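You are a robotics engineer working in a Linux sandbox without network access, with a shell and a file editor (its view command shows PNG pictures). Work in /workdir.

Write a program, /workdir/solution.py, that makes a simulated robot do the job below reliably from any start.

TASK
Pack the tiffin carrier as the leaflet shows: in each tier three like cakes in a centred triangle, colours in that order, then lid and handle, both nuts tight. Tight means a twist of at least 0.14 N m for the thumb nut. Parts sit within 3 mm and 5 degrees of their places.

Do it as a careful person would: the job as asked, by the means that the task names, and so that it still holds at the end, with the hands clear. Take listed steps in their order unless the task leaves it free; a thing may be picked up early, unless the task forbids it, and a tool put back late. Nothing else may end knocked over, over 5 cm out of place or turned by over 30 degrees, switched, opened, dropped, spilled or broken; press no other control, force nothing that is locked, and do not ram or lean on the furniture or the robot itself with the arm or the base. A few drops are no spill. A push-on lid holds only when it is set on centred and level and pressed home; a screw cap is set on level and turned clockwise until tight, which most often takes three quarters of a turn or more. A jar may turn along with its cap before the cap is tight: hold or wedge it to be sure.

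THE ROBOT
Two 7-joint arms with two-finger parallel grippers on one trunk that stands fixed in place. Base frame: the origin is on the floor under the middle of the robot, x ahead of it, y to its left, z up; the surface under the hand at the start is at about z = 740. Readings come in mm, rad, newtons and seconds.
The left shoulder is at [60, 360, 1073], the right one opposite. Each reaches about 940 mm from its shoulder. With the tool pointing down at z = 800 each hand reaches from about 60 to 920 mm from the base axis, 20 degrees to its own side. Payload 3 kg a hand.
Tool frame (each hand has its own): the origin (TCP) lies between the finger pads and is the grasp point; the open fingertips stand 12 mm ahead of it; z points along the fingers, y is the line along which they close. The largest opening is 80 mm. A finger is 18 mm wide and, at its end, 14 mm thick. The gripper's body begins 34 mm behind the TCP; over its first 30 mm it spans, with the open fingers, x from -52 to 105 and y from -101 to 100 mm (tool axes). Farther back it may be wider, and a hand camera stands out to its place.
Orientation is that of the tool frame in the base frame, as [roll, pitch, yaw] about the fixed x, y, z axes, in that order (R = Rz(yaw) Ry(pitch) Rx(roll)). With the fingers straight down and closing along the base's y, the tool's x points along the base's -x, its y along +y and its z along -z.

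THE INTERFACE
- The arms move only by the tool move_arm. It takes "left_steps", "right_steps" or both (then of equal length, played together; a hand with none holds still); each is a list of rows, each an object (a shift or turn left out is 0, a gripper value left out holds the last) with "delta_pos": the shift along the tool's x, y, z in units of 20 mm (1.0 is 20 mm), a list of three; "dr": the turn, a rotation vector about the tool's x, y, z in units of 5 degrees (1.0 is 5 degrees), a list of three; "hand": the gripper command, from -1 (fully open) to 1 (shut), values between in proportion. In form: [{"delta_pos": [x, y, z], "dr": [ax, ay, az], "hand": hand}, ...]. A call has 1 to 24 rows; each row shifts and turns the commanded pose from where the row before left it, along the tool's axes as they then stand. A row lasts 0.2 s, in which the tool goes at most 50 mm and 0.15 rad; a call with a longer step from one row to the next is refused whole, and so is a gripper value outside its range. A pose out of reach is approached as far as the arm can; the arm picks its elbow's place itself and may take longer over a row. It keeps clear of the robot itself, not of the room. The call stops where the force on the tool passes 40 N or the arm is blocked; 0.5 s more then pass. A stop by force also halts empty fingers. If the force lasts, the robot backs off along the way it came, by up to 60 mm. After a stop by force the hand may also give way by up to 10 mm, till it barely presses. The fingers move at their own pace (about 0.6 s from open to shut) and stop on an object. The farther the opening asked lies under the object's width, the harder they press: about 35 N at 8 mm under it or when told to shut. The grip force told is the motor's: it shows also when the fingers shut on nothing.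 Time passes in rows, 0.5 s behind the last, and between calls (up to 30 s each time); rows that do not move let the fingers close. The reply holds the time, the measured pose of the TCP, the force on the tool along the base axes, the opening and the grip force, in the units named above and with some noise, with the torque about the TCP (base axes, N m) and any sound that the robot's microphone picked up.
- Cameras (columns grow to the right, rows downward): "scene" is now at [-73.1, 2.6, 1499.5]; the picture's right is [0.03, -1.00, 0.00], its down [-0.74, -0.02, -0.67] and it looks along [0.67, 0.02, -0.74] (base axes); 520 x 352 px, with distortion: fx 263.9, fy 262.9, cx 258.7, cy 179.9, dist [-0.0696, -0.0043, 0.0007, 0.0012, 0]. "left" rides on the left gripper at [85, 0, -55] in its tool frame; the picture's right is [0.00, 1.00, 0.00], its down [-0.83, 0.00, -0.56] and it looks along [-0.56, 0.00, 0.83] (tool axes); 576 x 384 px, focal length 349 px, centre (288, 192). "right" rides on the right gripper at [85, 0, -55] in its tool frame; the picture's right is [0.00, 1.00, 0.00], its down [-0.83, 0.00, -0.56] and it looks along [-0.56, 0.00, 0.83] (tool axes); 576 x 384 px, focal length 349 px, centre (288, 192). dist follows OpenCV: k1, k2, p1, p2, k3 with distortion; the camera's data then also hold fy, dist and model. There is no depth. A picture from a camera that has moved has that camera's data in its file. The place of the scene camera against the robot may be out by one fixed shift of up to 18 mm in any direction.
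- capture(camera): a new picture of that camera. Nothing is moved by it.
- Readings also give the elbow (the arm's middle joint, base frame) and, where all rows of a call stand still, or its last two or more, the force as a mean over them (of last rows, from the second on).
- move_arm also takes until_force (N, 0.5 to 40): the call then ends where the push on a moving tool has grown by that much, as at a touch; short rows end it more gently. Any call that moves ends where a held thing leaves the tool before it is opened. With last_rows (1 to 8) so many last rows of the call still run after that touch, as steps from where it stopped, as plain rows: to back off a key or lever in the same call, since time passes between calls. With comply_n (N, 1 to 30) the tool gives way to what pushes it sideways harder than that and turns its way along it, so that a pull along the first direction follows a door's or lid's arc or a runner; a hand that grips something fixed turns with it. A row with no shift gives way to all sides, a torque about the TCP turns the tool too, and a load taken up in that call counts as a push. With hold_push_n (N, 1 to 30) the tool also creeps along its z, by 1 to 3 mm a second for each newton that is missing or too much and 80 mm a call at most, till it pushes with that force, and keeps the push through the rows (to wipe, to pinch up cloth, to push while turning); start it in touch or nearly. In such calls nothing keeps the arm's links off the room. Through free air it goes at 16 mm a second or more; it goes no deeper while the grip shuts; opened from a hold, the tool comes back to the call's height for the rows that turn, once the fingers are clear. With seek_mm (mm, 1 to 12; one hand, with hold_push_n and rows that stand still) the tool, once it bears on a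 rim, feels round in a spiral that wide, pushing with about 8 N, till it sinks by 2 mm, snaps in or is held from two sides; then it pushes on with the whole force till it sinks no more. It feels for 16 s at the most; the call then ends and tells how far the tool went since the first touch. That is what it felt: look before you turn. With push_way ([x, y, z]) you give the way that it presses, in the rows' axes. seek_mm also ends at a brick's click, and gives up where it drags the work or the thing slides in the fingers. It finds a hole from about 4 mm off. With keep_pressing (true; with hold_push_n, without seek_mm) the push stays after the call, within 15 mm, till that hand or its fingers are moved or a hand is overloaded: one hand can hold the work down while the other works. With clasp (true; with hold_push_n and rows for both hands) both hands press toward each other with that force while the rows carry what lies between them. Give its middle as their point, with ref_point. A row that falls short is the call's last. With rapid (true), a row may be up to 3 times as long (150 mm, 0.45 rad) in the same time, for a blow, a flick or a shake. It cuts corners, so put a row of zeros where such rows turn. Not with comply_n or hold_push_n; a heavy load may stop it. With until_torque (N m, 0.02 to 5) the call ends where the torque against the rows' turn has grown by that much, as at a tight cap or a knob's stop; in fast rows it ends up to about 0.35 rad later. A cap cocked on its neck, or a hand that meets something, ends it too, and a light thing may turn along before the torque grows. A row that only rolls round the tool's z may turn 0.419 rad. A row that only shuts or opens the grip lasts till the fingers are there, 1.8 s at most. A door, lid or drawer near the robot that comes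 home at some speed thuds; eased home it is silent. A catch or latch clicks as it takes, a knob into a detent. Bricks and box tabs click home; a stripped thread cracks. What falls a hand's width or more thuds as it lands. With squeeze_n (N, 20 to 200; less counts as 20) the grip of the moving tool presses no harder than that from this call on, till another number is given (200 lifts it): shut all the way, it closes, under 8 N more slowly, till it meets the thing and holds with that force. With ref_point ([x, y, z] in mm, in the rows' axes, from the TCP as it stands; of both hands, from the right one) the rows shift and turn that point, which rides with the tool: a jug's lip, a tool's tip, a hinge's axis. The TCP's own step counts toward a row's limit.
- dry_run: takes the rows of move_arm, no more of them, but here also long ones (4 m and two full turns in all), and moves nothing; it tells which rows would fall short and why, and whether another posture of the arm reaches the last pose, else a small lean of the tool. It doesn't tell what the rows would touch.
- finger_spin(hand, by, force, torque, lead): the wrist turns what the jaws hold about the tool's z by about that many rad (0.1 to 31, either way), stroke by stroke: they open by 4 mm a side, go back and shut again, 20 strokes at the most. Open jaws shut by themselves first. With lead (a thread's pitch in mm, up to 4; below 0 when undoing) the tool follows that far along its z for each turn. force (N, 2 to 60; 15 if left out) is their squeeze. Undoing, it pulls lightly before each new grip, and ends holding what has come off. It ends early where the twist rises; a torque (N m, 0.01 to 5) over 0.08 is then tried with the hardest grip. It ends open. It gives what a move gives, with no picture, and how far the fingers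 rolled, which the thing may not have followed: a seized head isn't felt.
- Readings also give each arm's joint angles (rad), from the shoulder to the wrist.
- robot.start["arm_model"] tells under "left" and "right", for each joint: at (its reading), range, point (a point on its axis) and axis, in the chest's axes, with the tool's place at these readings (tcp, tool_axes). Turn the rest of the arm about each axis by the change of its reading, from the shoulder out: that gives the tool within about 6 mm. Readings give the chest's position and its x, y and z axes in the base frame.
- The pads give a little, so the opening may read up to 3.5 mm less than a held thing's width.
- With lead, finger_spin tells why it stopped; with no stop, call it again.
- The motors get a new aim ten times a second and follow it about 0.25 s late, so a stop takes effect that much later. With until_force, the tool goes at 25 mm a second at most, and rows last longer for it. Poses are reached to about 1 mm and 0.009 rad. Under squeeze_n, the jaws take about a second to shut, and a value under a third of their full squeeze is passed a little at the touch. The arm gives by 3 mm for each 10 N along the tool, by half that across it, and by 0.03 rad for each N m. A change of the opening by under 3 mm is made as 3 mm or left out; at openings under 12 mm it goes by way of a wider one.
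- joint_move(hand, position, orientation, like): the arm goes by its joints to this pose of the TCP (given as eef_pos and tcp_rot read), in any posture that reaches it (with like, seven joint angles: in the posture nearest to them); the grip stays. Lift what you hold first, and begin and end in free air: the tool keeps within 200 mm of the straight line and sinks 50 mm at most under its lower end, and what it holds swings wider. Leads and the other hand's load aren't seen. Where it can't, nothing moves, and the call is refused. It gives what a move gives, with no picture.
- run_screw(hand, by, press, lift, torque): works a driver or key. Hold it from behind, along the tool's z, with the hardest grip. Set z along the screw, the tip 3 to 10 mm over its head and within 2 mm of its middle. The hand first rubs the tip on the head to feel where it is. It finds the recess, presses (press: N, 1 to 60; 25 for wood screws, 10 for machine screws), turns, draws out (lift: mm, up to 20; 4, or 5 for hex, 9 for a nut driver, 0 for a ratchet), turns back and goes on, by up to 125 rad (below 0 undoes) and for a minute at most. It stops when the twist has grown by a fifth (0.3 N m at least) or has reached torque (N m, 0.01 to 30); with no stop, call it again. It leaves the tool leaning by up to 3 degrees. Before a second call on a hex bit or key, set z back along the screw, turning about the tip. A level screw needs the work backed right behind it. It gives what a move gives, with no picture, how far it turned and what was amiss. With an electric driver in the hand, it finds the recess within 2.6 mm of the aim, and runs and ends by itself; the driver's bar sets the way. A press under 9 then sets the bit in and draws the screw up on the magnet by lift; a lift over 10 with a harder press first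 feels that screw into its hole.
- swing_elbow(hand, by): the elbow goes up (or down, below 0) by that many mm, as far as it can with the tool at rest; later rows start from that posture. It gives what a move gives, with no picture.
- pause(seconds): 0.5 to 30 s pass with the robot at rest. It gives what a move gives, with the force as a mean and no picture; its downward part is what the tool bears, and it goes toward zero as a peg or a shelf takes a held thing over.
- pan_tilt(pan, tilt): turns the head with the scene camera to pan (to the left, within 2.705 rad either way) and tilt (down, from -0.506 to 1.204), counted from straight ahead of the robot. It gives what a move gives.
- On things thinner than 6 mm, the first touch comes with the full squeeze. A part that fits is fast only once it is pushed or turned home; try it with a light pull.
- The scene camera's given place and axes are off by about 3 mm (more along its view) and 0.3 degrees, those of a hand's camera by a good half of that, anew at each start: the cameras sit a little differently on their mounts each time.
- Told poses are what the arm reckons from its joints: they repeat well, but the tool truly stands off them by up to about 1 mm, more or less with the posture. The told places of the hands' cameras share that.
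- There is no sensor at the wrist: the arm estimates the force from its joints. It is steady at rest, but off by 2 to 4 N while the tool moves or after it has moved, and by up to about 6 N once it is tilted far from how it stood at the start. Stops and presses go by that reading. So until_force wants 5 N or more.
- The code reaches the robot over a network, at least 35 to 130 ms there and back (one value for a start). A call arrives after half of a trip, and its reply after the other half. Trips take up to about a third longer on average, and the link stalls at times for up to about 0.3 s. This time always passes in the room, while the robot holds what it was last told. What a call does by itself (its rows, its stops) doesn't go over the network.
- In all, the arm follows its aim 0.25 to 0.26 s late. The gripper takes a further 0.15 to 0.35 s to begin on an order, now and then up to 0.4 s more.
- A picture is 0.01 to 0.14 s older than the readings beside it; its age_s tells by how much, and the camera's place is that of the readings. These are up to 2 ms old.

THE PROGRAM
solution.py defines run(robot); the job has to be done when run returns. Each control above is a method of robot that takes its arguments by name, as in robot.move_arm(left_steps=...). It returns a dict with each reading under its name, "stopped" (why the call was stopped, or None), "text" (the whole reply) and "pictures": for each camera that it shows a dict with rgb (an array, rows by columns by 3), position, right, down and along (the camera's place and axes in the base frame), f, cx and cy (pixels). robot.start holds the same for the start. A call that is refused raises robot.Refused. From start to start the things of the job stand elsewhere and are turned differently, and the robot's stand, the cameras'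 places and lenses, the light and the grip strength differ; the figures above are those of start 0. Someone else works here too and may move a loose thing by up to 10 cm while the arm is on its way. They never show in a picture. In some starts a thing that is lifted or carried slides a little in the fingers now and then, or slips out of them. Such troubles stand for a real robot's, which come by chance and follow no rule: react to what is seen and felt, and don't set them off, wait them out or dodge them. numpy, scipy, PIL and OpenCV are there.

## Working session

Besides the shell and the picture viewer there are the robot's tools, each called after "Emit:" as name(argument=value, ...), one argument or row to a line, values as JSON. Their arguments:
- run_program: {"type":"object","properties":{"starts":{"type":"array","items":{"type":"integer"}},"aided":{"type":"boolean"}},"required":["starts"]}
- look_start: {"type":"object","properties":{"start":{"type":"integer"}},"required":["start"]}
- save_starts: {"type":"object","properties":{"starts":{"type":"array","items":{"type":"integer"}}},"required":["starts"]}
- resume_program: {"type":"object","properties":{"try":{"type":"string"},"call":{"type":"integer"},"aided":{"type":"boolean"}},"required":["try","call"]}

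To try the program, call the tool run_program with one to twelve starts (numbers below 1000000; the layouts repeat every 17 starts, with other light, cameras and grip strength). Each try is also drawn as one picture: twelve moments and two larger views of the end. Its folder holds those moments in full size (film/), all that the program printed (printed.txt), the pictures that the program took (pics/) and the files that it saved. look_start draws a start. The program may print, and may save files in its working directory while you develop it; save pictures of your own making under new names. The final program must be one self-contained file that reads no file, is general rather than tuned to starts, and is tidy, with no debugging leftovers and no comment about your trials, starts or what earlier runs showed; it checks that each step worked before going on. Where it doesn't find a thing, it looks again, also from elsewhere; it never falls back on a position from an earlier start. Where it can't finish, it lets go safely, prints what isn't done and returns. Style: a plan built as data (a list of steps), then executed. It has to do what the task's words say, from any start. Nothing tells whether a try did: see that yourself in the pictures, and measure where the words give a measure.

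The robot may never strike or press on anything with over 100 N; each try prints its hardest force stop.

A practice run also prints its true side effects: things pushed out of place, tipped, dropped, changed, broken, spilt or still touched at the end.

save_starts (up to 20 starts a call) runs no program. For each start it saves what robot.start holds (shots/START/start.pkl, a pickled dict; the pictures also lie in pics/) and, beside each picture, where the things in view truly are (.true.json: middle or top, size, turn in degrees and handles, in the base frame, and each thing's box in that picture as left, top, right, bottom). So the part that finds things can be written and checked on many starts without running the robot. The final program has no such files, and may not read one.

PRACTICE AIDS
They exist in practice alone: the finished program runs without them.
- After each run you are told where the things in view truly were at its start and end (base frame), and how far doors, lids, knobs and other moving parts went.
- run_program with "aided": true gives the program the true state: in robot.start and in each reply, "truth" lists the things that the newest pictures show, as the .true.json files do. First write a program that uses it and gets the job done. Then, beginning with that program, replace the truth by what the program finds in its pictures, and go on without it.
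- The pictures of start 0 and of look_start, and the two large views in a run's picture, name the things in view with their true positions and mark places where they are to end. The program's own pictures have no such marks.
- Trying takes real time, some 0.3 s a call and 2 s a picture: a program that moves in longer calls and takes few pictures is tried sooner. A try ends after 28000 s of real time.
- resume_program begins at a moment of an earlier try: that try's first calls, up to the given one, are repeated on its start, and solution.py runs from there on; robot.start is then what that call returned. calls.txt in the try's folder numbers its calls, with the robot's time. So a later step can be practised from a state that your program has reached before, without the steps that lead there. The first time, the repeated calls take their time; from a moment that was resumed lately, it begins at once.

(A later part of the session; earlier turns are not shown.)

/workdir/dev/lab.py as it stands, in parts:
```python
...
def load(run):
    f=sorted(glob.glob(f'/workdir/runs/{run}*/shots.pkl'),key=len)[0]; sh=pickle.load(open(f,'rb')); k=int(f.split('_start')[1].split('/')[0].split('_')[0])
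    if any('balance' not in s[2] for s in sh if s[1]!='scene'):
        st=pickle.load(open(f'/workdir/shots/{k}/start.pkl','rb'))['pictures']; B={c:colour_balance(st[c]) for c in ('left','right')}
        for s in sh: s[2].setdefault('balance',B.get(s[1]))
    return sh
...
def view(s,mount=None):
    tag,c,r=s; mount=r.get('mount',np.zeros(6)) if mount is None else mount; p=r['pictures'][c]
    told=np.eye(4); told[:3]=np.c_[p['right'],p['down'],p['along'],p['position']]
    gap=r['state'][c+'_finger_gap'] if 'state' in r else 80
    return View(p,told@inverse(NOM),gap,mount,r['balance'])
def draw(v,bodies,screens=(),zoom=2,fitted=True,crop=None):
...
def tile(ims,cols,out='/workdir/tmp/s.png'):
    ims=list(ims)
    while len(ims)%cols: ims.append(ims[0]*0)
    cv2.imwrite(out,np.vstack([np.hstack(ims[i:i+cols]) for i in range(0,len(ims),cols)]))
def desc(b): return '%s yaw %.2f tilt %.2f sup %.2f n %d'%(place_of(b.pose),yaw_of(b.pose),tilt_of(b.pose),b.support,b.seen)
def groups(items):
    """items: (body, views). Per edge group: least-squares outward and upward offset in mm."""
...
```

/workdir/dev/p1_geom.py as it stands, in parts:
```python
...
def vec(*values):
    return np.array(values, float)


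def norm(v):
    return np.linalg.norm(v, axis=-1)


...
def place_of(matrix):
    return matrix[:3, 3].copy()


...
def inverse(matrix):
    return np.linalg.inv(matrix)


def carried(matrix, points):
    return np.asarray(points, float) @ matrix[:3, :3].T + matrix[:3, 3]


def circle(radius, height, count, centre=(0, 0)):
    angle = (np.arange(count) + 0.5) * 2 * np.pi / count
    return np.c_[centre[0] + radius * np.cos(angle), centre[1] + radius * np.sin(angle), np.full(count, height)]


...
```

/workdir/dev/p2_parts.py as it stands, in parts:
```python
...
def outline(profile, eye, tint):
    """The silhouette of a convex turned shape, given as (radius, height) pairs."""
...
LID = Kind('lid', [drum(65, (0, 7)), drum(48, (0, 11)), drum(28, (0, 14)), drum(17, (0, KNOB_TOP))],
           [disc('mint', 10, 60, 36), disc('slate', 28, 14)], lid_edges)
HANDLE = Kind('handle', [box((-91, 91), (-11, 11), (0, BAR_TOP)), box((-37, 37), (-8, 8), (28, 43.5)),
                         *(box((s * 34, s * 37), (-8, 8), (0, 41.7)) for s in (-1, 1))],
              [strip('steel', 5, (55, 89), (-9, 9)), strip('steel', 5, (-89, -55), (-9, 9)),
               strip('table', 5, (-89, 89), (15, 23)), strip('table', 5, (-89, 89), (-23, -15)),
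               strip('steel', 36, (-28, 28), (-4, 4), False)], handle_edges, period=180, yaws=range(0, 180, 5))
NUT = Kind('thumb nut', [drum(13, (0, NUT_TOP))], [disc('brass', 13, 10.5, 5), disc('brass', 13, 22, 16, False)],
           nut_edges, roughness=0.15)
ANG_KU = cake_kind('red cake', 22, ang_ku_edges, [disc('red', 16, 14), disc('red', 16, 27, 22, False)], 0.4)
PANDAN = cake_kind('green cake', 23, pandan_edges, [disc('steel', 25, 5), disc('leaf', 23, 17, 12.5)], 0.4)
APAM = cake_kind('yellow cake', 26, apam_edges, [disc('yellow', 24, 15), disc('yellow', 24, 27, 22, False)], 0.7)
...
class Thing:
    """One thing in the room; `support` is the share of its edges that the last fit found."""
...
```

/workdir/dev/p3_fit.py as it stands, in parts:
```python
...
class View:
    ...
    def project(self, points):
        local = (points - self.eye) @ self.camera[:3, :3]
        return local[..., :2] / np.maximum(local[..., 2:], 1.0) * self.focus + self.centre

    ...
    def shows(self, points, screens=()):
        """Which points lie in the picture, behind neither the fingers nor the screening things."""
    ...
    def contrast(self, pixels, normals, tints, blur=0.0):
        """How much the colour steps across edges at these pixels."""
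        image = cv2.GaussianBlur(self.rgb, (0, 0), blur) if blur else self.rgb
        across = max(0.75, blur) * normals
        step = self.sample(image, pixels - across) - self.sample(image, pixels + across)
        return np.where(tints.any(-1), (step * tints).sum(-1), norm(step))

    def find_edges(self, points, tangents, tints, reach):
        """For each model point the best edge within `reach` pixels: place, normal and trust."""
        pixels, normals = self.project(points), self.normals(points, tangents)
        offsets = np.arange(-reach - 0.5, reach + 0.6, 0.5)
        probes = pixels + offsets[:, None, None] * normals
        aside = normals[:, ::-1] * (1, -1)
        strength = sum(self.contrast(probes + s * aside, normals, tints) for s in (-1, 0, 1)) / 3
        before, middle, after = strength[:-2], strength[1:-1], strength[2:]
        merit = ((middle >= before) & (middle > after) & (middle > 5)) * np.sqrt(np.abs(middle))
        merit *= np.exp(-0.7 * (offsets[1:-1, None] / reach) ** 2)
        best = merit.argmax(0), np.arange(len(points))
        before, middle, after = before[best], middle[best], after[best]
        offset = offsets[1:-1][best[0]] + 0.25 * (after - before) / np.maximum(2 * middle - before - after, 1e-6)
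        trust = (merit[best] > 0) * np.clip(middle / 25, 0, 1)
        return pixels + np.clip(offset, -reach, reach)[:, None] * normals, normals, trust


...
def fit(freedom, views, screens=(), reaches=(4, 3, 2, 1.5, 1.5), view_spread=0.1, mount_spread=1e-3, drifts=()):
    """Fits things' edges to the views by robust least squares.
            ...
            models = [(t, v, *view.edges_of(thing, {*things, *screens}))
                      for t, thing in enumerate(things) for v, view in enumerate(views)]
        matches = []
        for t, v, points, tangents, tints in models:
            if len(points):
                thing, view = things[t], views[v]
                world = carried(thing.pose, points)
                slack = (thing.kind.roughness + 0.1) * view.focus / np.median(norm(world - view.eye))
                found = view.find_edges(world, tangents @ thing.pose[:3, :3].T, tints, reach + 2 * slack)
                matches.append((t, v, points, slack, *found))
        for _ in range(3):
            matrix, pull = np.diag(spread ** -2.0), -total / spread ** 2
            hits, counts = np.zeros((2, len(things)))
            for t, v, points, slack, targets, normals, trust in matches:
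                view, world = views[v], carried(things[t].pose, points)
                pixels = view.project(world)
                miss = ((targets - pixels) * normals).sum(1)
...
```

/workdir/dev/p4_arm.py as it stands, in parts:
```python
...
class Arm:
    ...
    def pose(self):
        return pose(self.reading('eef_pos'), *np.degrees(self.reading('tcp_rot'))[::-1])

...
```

Emit:
run_program(
  starts=[0],
  aided=true,
)

```text
start 0: the program ran to its end; ended at 273 s after 181 calls; force stops 0; side effects: none; picture: runs/016_start0/film.png
truly, at the start (base frame, mm): tiffin frame middle [643.0, 101.0, 830.0], turned -92.0 degrees; tiffin tier middle [695.0, 310.0, 763.0], turned -78.0 degrees; ang ku cake middle [422.0, 40.0, 751.0], turned -162.0 degrees; ang ku cake middle [785.0, -260.0, 751.0], turned -114.0 degrees; ang ku cake middle [414.0, -215.0, 751.0], turned -58.0 degrees; tiffin tier middle [718.0, -113.0, 763.0], turned -94.0 degrees; pandan cup cake middle [573.0, -229.0, 757.0], turned -112.0 degrees; pandan cup cake middle [417.0, -132.0, 751.0], turned 4.0 degrees; pandan cup cake middle [685.0, -339.0, 751.0], turned 87.0 degrees; tiffin tier middle [828.0, 552.0, 763.0], turned -171.0 degrees; apam cake middle [416.0, 145.0, 753.0], turned 149.0 degrees; apam cake middle [717.0, -273.0, 753.0], turned 84.0 degrees; apam cake middle [537.0, -60.0, 759.0], turned -111.0 degrees; tiffin lid middle [493.0, 315.0, 755.0], turned -117.0 degrees; tiffin handle middle [503.0, 95.0, 762.0], turned -110.0 degrees; thumb nut middle [859.0, 350.0, 747.0], turned 42.0 degrees
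truly, at the end (base frame, mm): tiffin frame middle [643.0, 101.0, 830.0], turned -92.0 degrees; tiffin tier middle [695.0, 310.0, 763.0], turned -78.0 degrees; ang ku cake middle [422.0, 40.0, 751.0], turned -162.0 degrees; ang ku cake middle [785.0, -260.0, 751.0], turned -114.0 degrees; ang ku cake middle [415.0, -215.0, 751.0], turned -58.0 degrees; tiffin tier middle [718.0, -113.0, 763.0], turned -94.0 degrees; pandan cup cake middle [573.0, -229.0, 757.0], turned -112.0 degrees; pandan cup cake middle [418.0, -132.0, 751.0], turned 4.0 degrees; pandan cup cake middle [685.0, -339.0, 751.0], turned 87.0 degrees; tiffin tier middle [828.0, 552.0, 763.0], turned -171.0 degrees; apam cake middle [416.0, 145.0, 753.0], turned 150.0 degrees; apam cake middle [717.0, -273.0, 753.0], turned 84.0 degrees; apam cake middle [537.0, -60.0, 759.0], turned -111.0 degrees; tiffin lid middle [493.0, 316.0, 755.0], turned -116.0 degrees; tiffin handle middle [503.0, 94.0, 762.0], turned -110.0 degrees; thumb nut middle [743.0, -332.0, 747.0], turned 86.0 degrees
r red cake [ 413.7 -215.2  759.2] h 20.20 tilt 0.11 F [ 0.9 -0.1  1.4] M [-0.04  0.17  0.03] gap 32.6 grip 2.4 t 35.7 
r green cake [ 417.  -132.8  762.4] h 10.01 tilt 0.51 F [ 0.5 -0.3  1.9] M [-0.01  0.16 -0.11] gap 33.3 grip 3.2 t 78.4 
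l yellow cake [416.1 144.7 762.1] h -10.00 tilt 0.03 F [ 0.9 -0.3  1.2] M [-0.05  0.07  0.01] gap 32.6 grip 1.9 t 125.0 
r thumb nut [ 742.3 -331.8  755.5] h -0.09 tilt 0.24 F [ 0.4 -0.6 -0.3] M [ 0.13  0.05 -0.01] gap 25.8 grip 34.4 t 174.4 
l lid [492.8 315.1 768.6] h -20.03 tilt 0.11 F [-0.6 -1.3  0.9] M [ 0.11 -0.17  0.01] gap 34.7 grip 35.1 t 224.5 
l handle [508.7 109.8 776.1] h -109.98 tilt 0.09 F [-0.4 -0.7  2.8] M [-0.08 -0.13  0.07] gap 16.7 grip 35.0 t 267.0
```

```bash
cd /workdir; cat > tmp/t11.py <<'E'
exec(open('/workdir/dev/lab.py').read())
sh=load('016'); ims=[]
SET=((ANG_KU,(414,-215),0),(PANDAN,(417,-132),0),(APAM,(416,145),0),(NUT,(743,-332),0),(LID,(493,315),0),(HANDLE,(503,95),70))
for k,(kind,p,yaw) in enumerate(SET):
    vs=[view(s) for s in sh[9*k:9*k+9]]
    t=Thing(kind,pose((*p,740),yaw)); fit({t:(2,.01,.01,1)},vs[:7],view_spread=.3); print(kind.name,desc(t)); groups([(t,vs[:7])])
    row=[draw(v,[t],crop=290,zoom=4) for v in (vs[0],vs[1],vs[2],vs[5],vs[6])]
    u=Thing(kind,t.pose); fit({u:(3,3,.01,1)},vs[:7],view_spread=.3); print('  free z',desc(u))
    u=Thing(kind,t.pose); fit({u:(2,2,2 if k>2 else .1,3)},vs[7:8]); print('  in hand',desc(u), 'grasp',place_of(inverse(u.pose)@vs[7].tool))
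    row.append(draw(vs[7],[u],crop=290,zoom=3)); ims+=row
tile(ims,6)
E
python3 tmp/t11.py
```

```text
red cake [ 413.89 -214.92  740.  ] yaw 0.00 tilt 0.00 sup 0.96 n 452
 group 0 n 472 out -0.19 up -0.22 inl 0.84 rms 0.52
  free z [ 414.02 -214.77  738.68] yaw 0.00 tilt 0.00 sup 0.96 n 453
  in hand [ 414.78 -214.03  738.25] yaw -0.00 tilt 0.00 sup 0.48 n 23 grasp [-1.62 -1.41 20.88]
green cake [ 416.53 -132.35  740.  ] yaw -0.00 tilt 0.00 sup 0.85 n 532
 group 0 n 432 out -0.03 up -0.08 inl 0.88 rms 0.32
 group 1 n 196 out -0.26 up -0.01 inl 0.36 rms 0.59
  free z [ 416.69 -132.26  738.94] yaw -0.00 tilt 0.00 sup 0.84 n 530
  in hand [ 417.13 -132.28  738.32] yaw -0.00 tilt 0.01 sup 0.47 n 35 grasp [-0.48 -0.66 23.69]
yellow cake [415.66 145.5  740.  ] yaw 0.00 tilt 0.00 sup 1.00 n 466
 group 0 n 468 out 0.01 up -0.22 inl 0.57 rms 0.55
  free z [415.75 145.44 739.31] yaw 0.00 tilt 0.00 sup 0.99 n 465
  in hand [417.77 145.41 737.75] yaw 0.00 tilt 0.00 sup 0.84 n 42 grasp [-2.41 -0.32 24.14]
thumb nut [ 742.62 -332.16  740.  ] yaw -0.00 tilt 0.00 sup 1.00 n 532
 group 0 n 371 out 0.05 up -0.05 inl 1.00 rms 0.30
 group 1 n 161 out 0.11 up 0.02 inl 1.00 rms 0.22
  free z [ 742.67 -332.14  739.7 ] yaw -0.00 tilt 0.00 sup 1.00 n 532
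  in hand [ 742.37 -331.72  739.88] yaw -0.00 tilt 0.21 sup 1.00 n 67 grasp [-0.62 -0.26 15.23]
lid [492.65 315.66 740.  ] yaw -0.00 tilt 0.00 sup 0.96 n 1254
 group 0 n 917 out -0.02 up 0.05 inl 1.00 rms 0.15
 group 1 n 210 out 0.43 up -0.54 inl 0.92 rms 0.31
 group 2 n 122 out 0.26 up 0.11 inl 0.75 rms 0.29
 group 3 n 28 out 0.63 up -0.00 inl 0.71 rms 0.47
 group 4 n 28 out 0.71 up 0.00 inl 0.75 rms 0.42
  free z [492.65 315.66 739.95] yaw -0.00 tilt 0.00 sup 0.96 n 1252
  in hand [492.57 315.93 740.16] yaw 0.00 tilt 0.10 sup 0.94 n 132 grasp [-0.14 -0.2  28.2 ]
handle [502.62  95.22 740.  ] yaw 70.23 tilt 0.00 sup 0.94 n 1776
 group 0 n 493 out -0.09 up 0.08 inl 0.92 rms 0.30
 group 1 n 66 out -0.08 up -0.22 inl 0.98 rms 0.17
 group 2 n 502 out -0.10 up -0.21 inl 0.99 rms 0.23
 group 3 n 66 out -0.17 up 0.08 inl 1.00 rms 0.12
 group 4 n 66 out -0.39 up -1.10 inl 0.80 rms 0.24
 group 5 n 66 out -0.45 up 0.12 inl 0.98 rms 0.31
 group 6 n 112 out -0.33 up -0.17 inl 0.50 rms 0.39
 group 7 n 96 out -0.22 up -0.01 inl 0.94 rms 0.23
 group 8 n 175 out 0.18 up -0.06 inl 1.00 rms 0.27
 group 9 n 245 out 0.11 up 0.04 inl 0.97 rms 0.32
  free z [502.61  95.21 739.37] yaw 70.23 tilt 0.00 sup 0.94 n 1771
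  in hand [502.88  95.03 739.2 ] yaw 70.29 tilt 1.86 sup 0.99 n 142 grasp [16.67  1.25 36.55]
```

View /workdir/tmp/s.png

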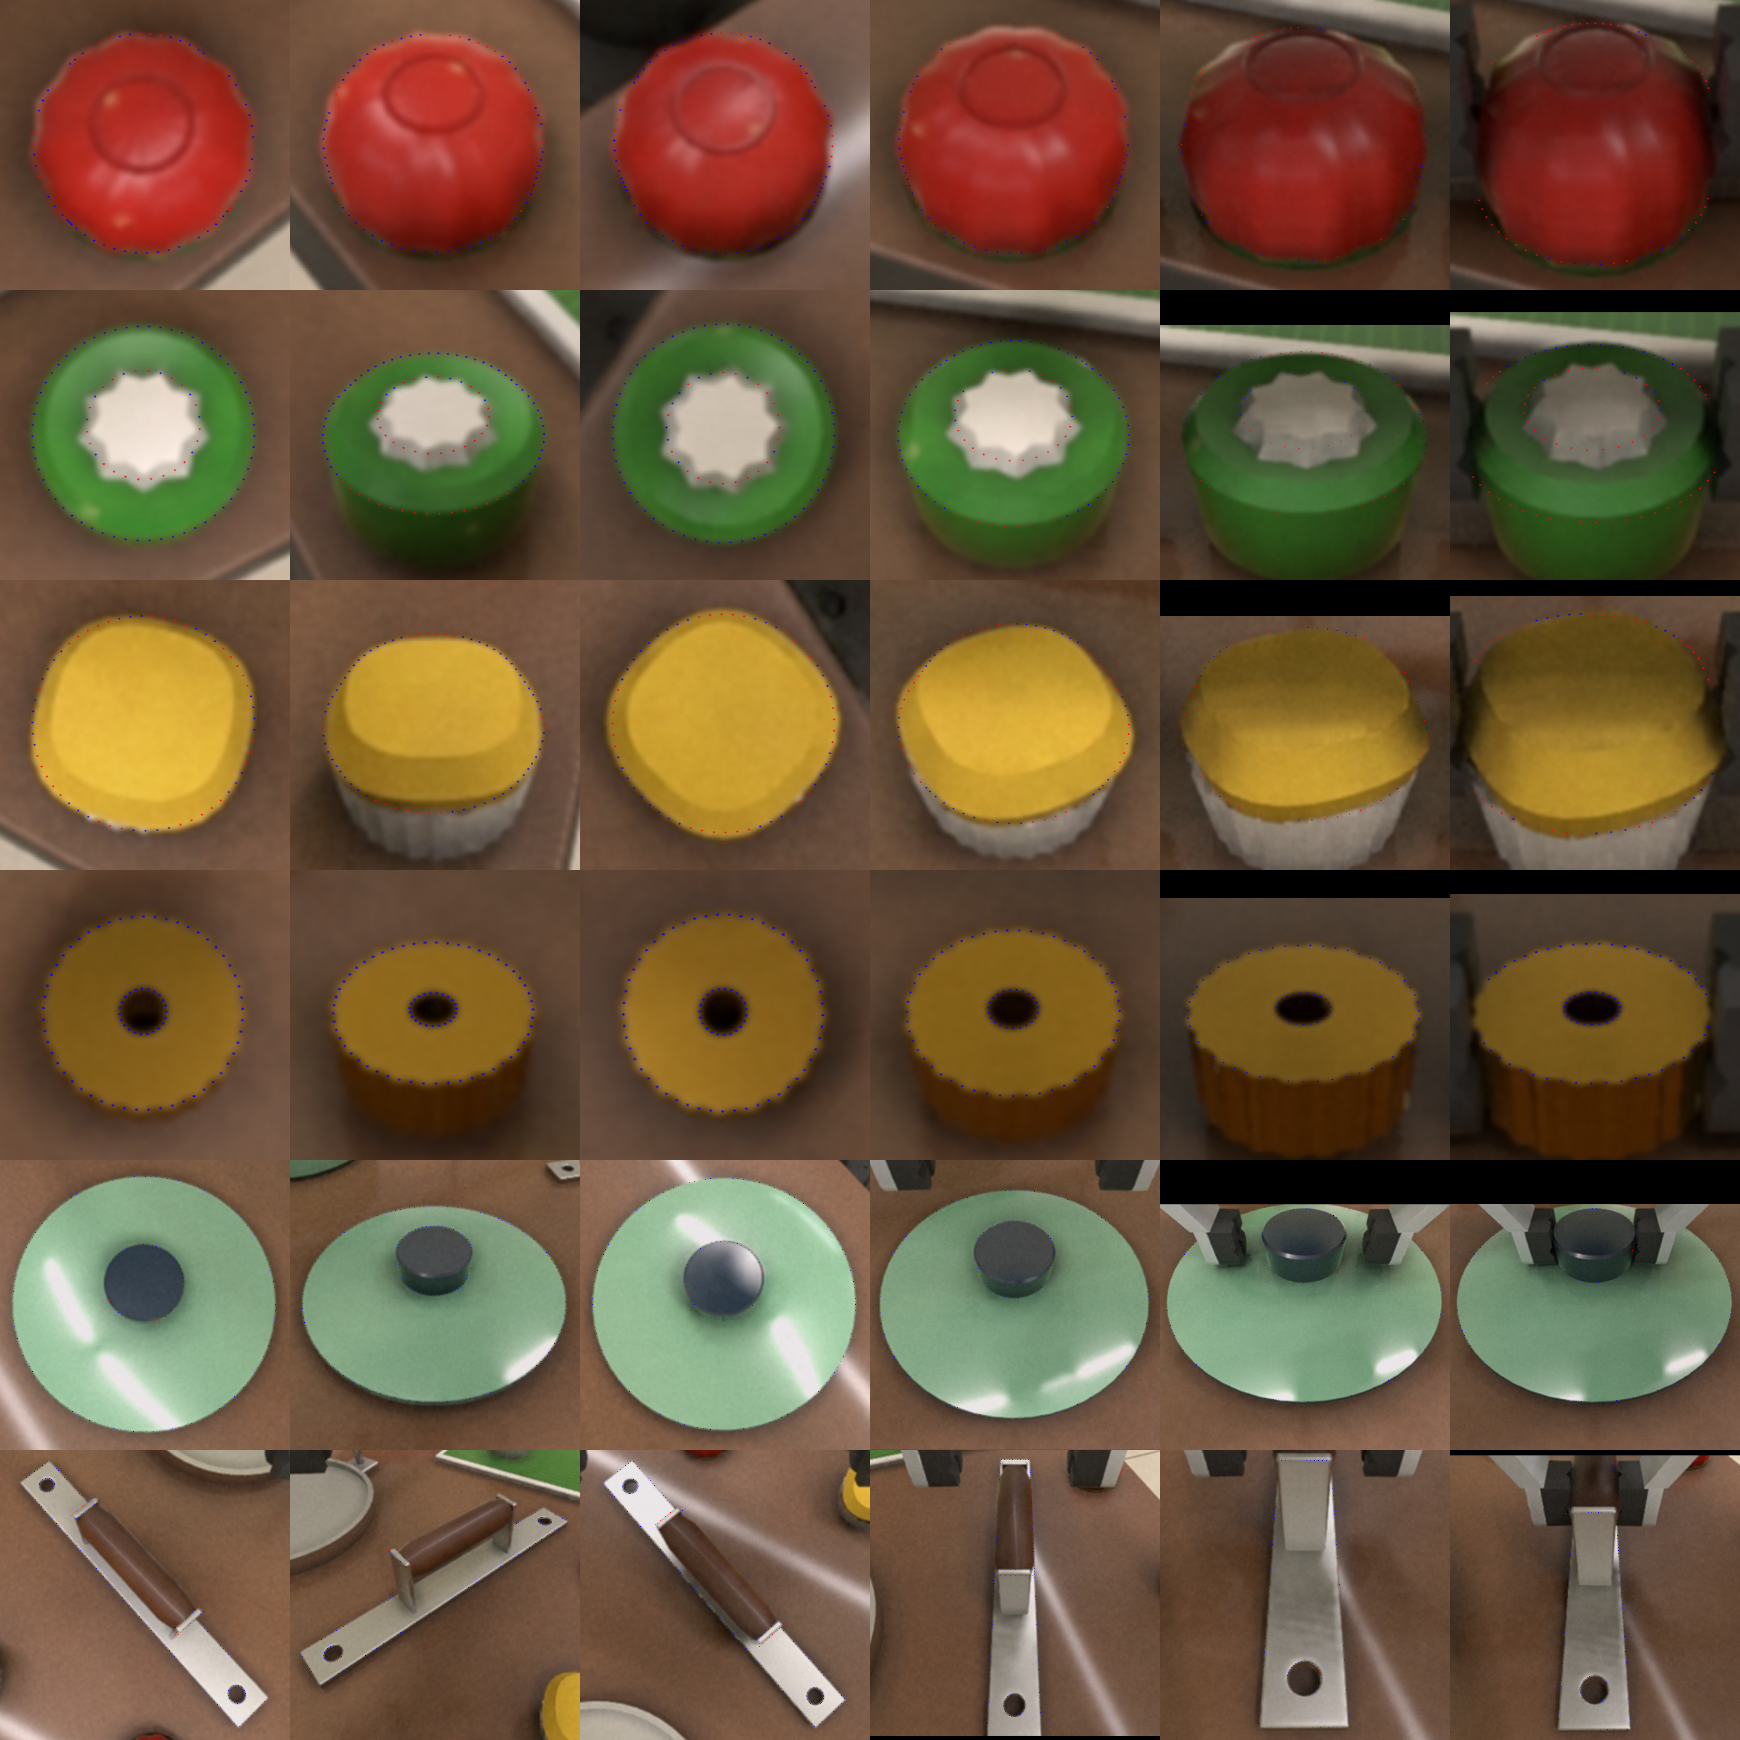

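```bash
cd /workdir; python3 - <<'E'
p='/workdir/dev/p3_fit.py'; s=open(p).read()
s=s.replace('''    def find_edges(self, points, tangents, tints, reach):''','''    def find_edges(self, points, tangents, tints, reach, blur=0.0):''')
s=s.replace("strength = sum(self.contrast(probes + s * aside, normals, tints) for s in (-1, 0, 1)) / 3",
"strength = self.contrast(np.array([probes - aside, probes, probes + aside]), normals, tints, blur).mean(0)")
s=s.replace("tints, reach + 2 * slack)","tints, reach + 2 * slack, slack)")
s=s.replace("image = cv2.GaussianBlur(self.rgb, (0, 0), blur) if blur else self.rgb","image = cv2.GaussianBlur(self.rgb, (0, 0), blur) if blur > 0.75 else self.rgb")
s=s.replace("across = max(0.75, blur) * normals","across = max(0.75, 1.5 * blur) * normals")
open(p,'w').write(s)
E
cat > tmp/t12.py <<'E'
exec(open('/workdir/dev/lab.py').read())
from scipy.optimize import least_squares
sh=load('016'); ims=[]
SET=((ANG_KU,(414,-215),[[(17.8, 2.5), (18.4, 9.4), (16.3, 15.5), (10.6, 19.9)]],[vec(0.7, -0.7, -0.1)]),
     (PANDAN,(417,-132),[[(15.5,1),(18.5, 17.2), (16.0, 21.0)],[(10,21),(8.5,24.5)]],[vec(-0.55, 0.8, -0.25),vec(0.6, 0.3, 0.75)]),
     (APAM,(416,145),[[(17.6, 14.7), (18.7, 17.8), (15.0, 24.8)]],[vec(0.4, 0.4, -0.8)]))
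for k,(kind,p,profs,tints) in enumerate(SET):
    vs=[view(s) for s in sh[9*k:9*k+7]]; t=Thing(kind,pose((*p,740)))
    x0=np.concatenate([np.ravel(q) for q in profs]); x=x0.copy(); cut=np.cumsum([len(q) for q in profs])[:-1]
    P=lambda x: np.split(x.reshape(-1,2),cut)
    for it in range(4):
        kind.edges=lambda eye: [outline(q,eye,c) for q,c in zip(P(x),tints)]
        fit({t:(2,.01,.01,1)},vs,view_spread=.2); data=[]
        for v in vs:
            for g,e in enumerate(kind.edges(carried(inverse(t.pose),v.eye))):
                X=carried(t.pose,e.points); s=v.shows(X); sc=v.focus/norm(t.place-v.eye)
                tg,n,tr=v.find_edges(X[s],e.tangents[s],np.tile(e.tint,(s.sum(),1)),1.5*sc,.5*sc); data.append((v,g,tg,n,tr,sc))
        def res(y):
            out=[(y-x0)*.5]
            for v,g,tg,n,tr,sc in data:
                uv=v.project(carried(t.pose,np.vstack([circle(r,z,90) for r,z in P(y)[g]])))
                out.append(((tg*n).sum(1)-(uv@n.T).max(0))/sc*np.sqrt(tr))
            return np.concatenate(out)
        r=least_squares(res,x,loss='soft_l1',f_scale=1); x=r.x
    print(kind.name,[np.round(q,1).tolist() for q in P(x)],r.fun.std(),desc(t))
    vs=[view(s) for s in sh[9*k:9*k+9]]
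    for sel in ([0,5],[1,5],[2,5],[3,5],[4,5],[6]):
        u=Thing(kind,t.pose); fit({u:(3,3,.01,1)},[vs[i] for i in sel],view_spread=.3); print('  ',sel,u.place-t.place,u.support)
    for i in (7,8):
        u=Thing(kind,vs[i].tool@inverse(vs[7].tool)@t.pose); p0=u.pose.copy(); fit({u:(2,2,.1,3)},vs[i:i+1]); print('  in hand',(u.place-place_of(p0))@vs[i].tool[:3,:3],u.support,u.seen)
        ims.append(draw(vs[i],[u],crop=290,zoom=3))
    ims+=[draw(v,[t],crop=290,zoom=4,fitted=False) for v in (vs[0],vs[1],vs[5])]
tile(ims,5)
E
python3 tmp/t12.py
```

```text
red cake [[[17.7, 0.6], [18.4, 7.4], [17.1, 14.2], [9.6, 20.5]]] 0.2989527830336995 [ 413.9  -214.85  740.  ] yaw 0.00 tilt 0.00 sup 1.00 n 365
   [0, 5] [0.06 0.07 0.12] 1.0
   [1, 5] [-0.25 -0.18  0.63] 1.0
   [2, 5] [ 0.02 -0.02  0.22] 1.0
   [3, 5] [ 0.01 -0.08  0.24] 1.0
   [4, 5] [-0.18  0.    0.32] 1.0
   [6] [-0.6  -0.3   0.57] 1.0
  in hand [-1.07  0.16  0.66] 0.9534883720930233 41
  in hand [-0.65 -0.04  0.42] 0.9555555555555556 43
green cake [[[15.5, 0.1], [18.6, 16.9], [16.4, 20.0]], [[9.6, 17.9], [8.3, 21.5]]] 0.4640140905506349 [ 416.81 -132.21  740.  ] yaw 0.00 tilt 0.00 sup 1.00 n 495
   [0, 5] [-0.07  0.15  0.34] 0.9927536231884058
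   [1, 5] [ 0.36  0.22 -0.27] 0.9935064935064936
   [2, 5] [-0.02  0.01  0.33] 0.9927536231884058
   [3, 5] [0.24 0.12 0.14] 1.0
   [4, 5] [-0.11  0.09  0.35] 0.9927536231884058
   [6] [ 0.39  0.11 -0.17] 1.0
  in hand [-1.77 -0.42  1.23] 0.9420289855072463 65
  in hand [-1.48 -0.45  1.02] 0.5735294117647058 39
yellow cake [[[17.8, 14.5], [18.8, 17.3], [15.0, 23.8]]] 0.5362259823832943 [415.75 145.44 740.  ] yaw -0.00 tilt 0.00 sup 1.00 n 468
   [0, 5] [-0.07  0.13 -0.26] 1.0
   [1, 5] [-0.07 -0.06 -0.06] 1.0
   [2, 5] [ 0.23 -0.01 -0.3 ] 1.0
   [3, 5] [ 0.01  0.03 -0.2 ] 1.0
   [4, 5] [ 0.2  0.1 -0.3] 1.0
   [6] [ 0.77 -0.23 -0.45] 1.0
  in hand [-2.65  0.06  1.7 ] 0.9607843137254902 49
  in hand [-2.8   0.15  2.13] 0.9411764705882353 48
```

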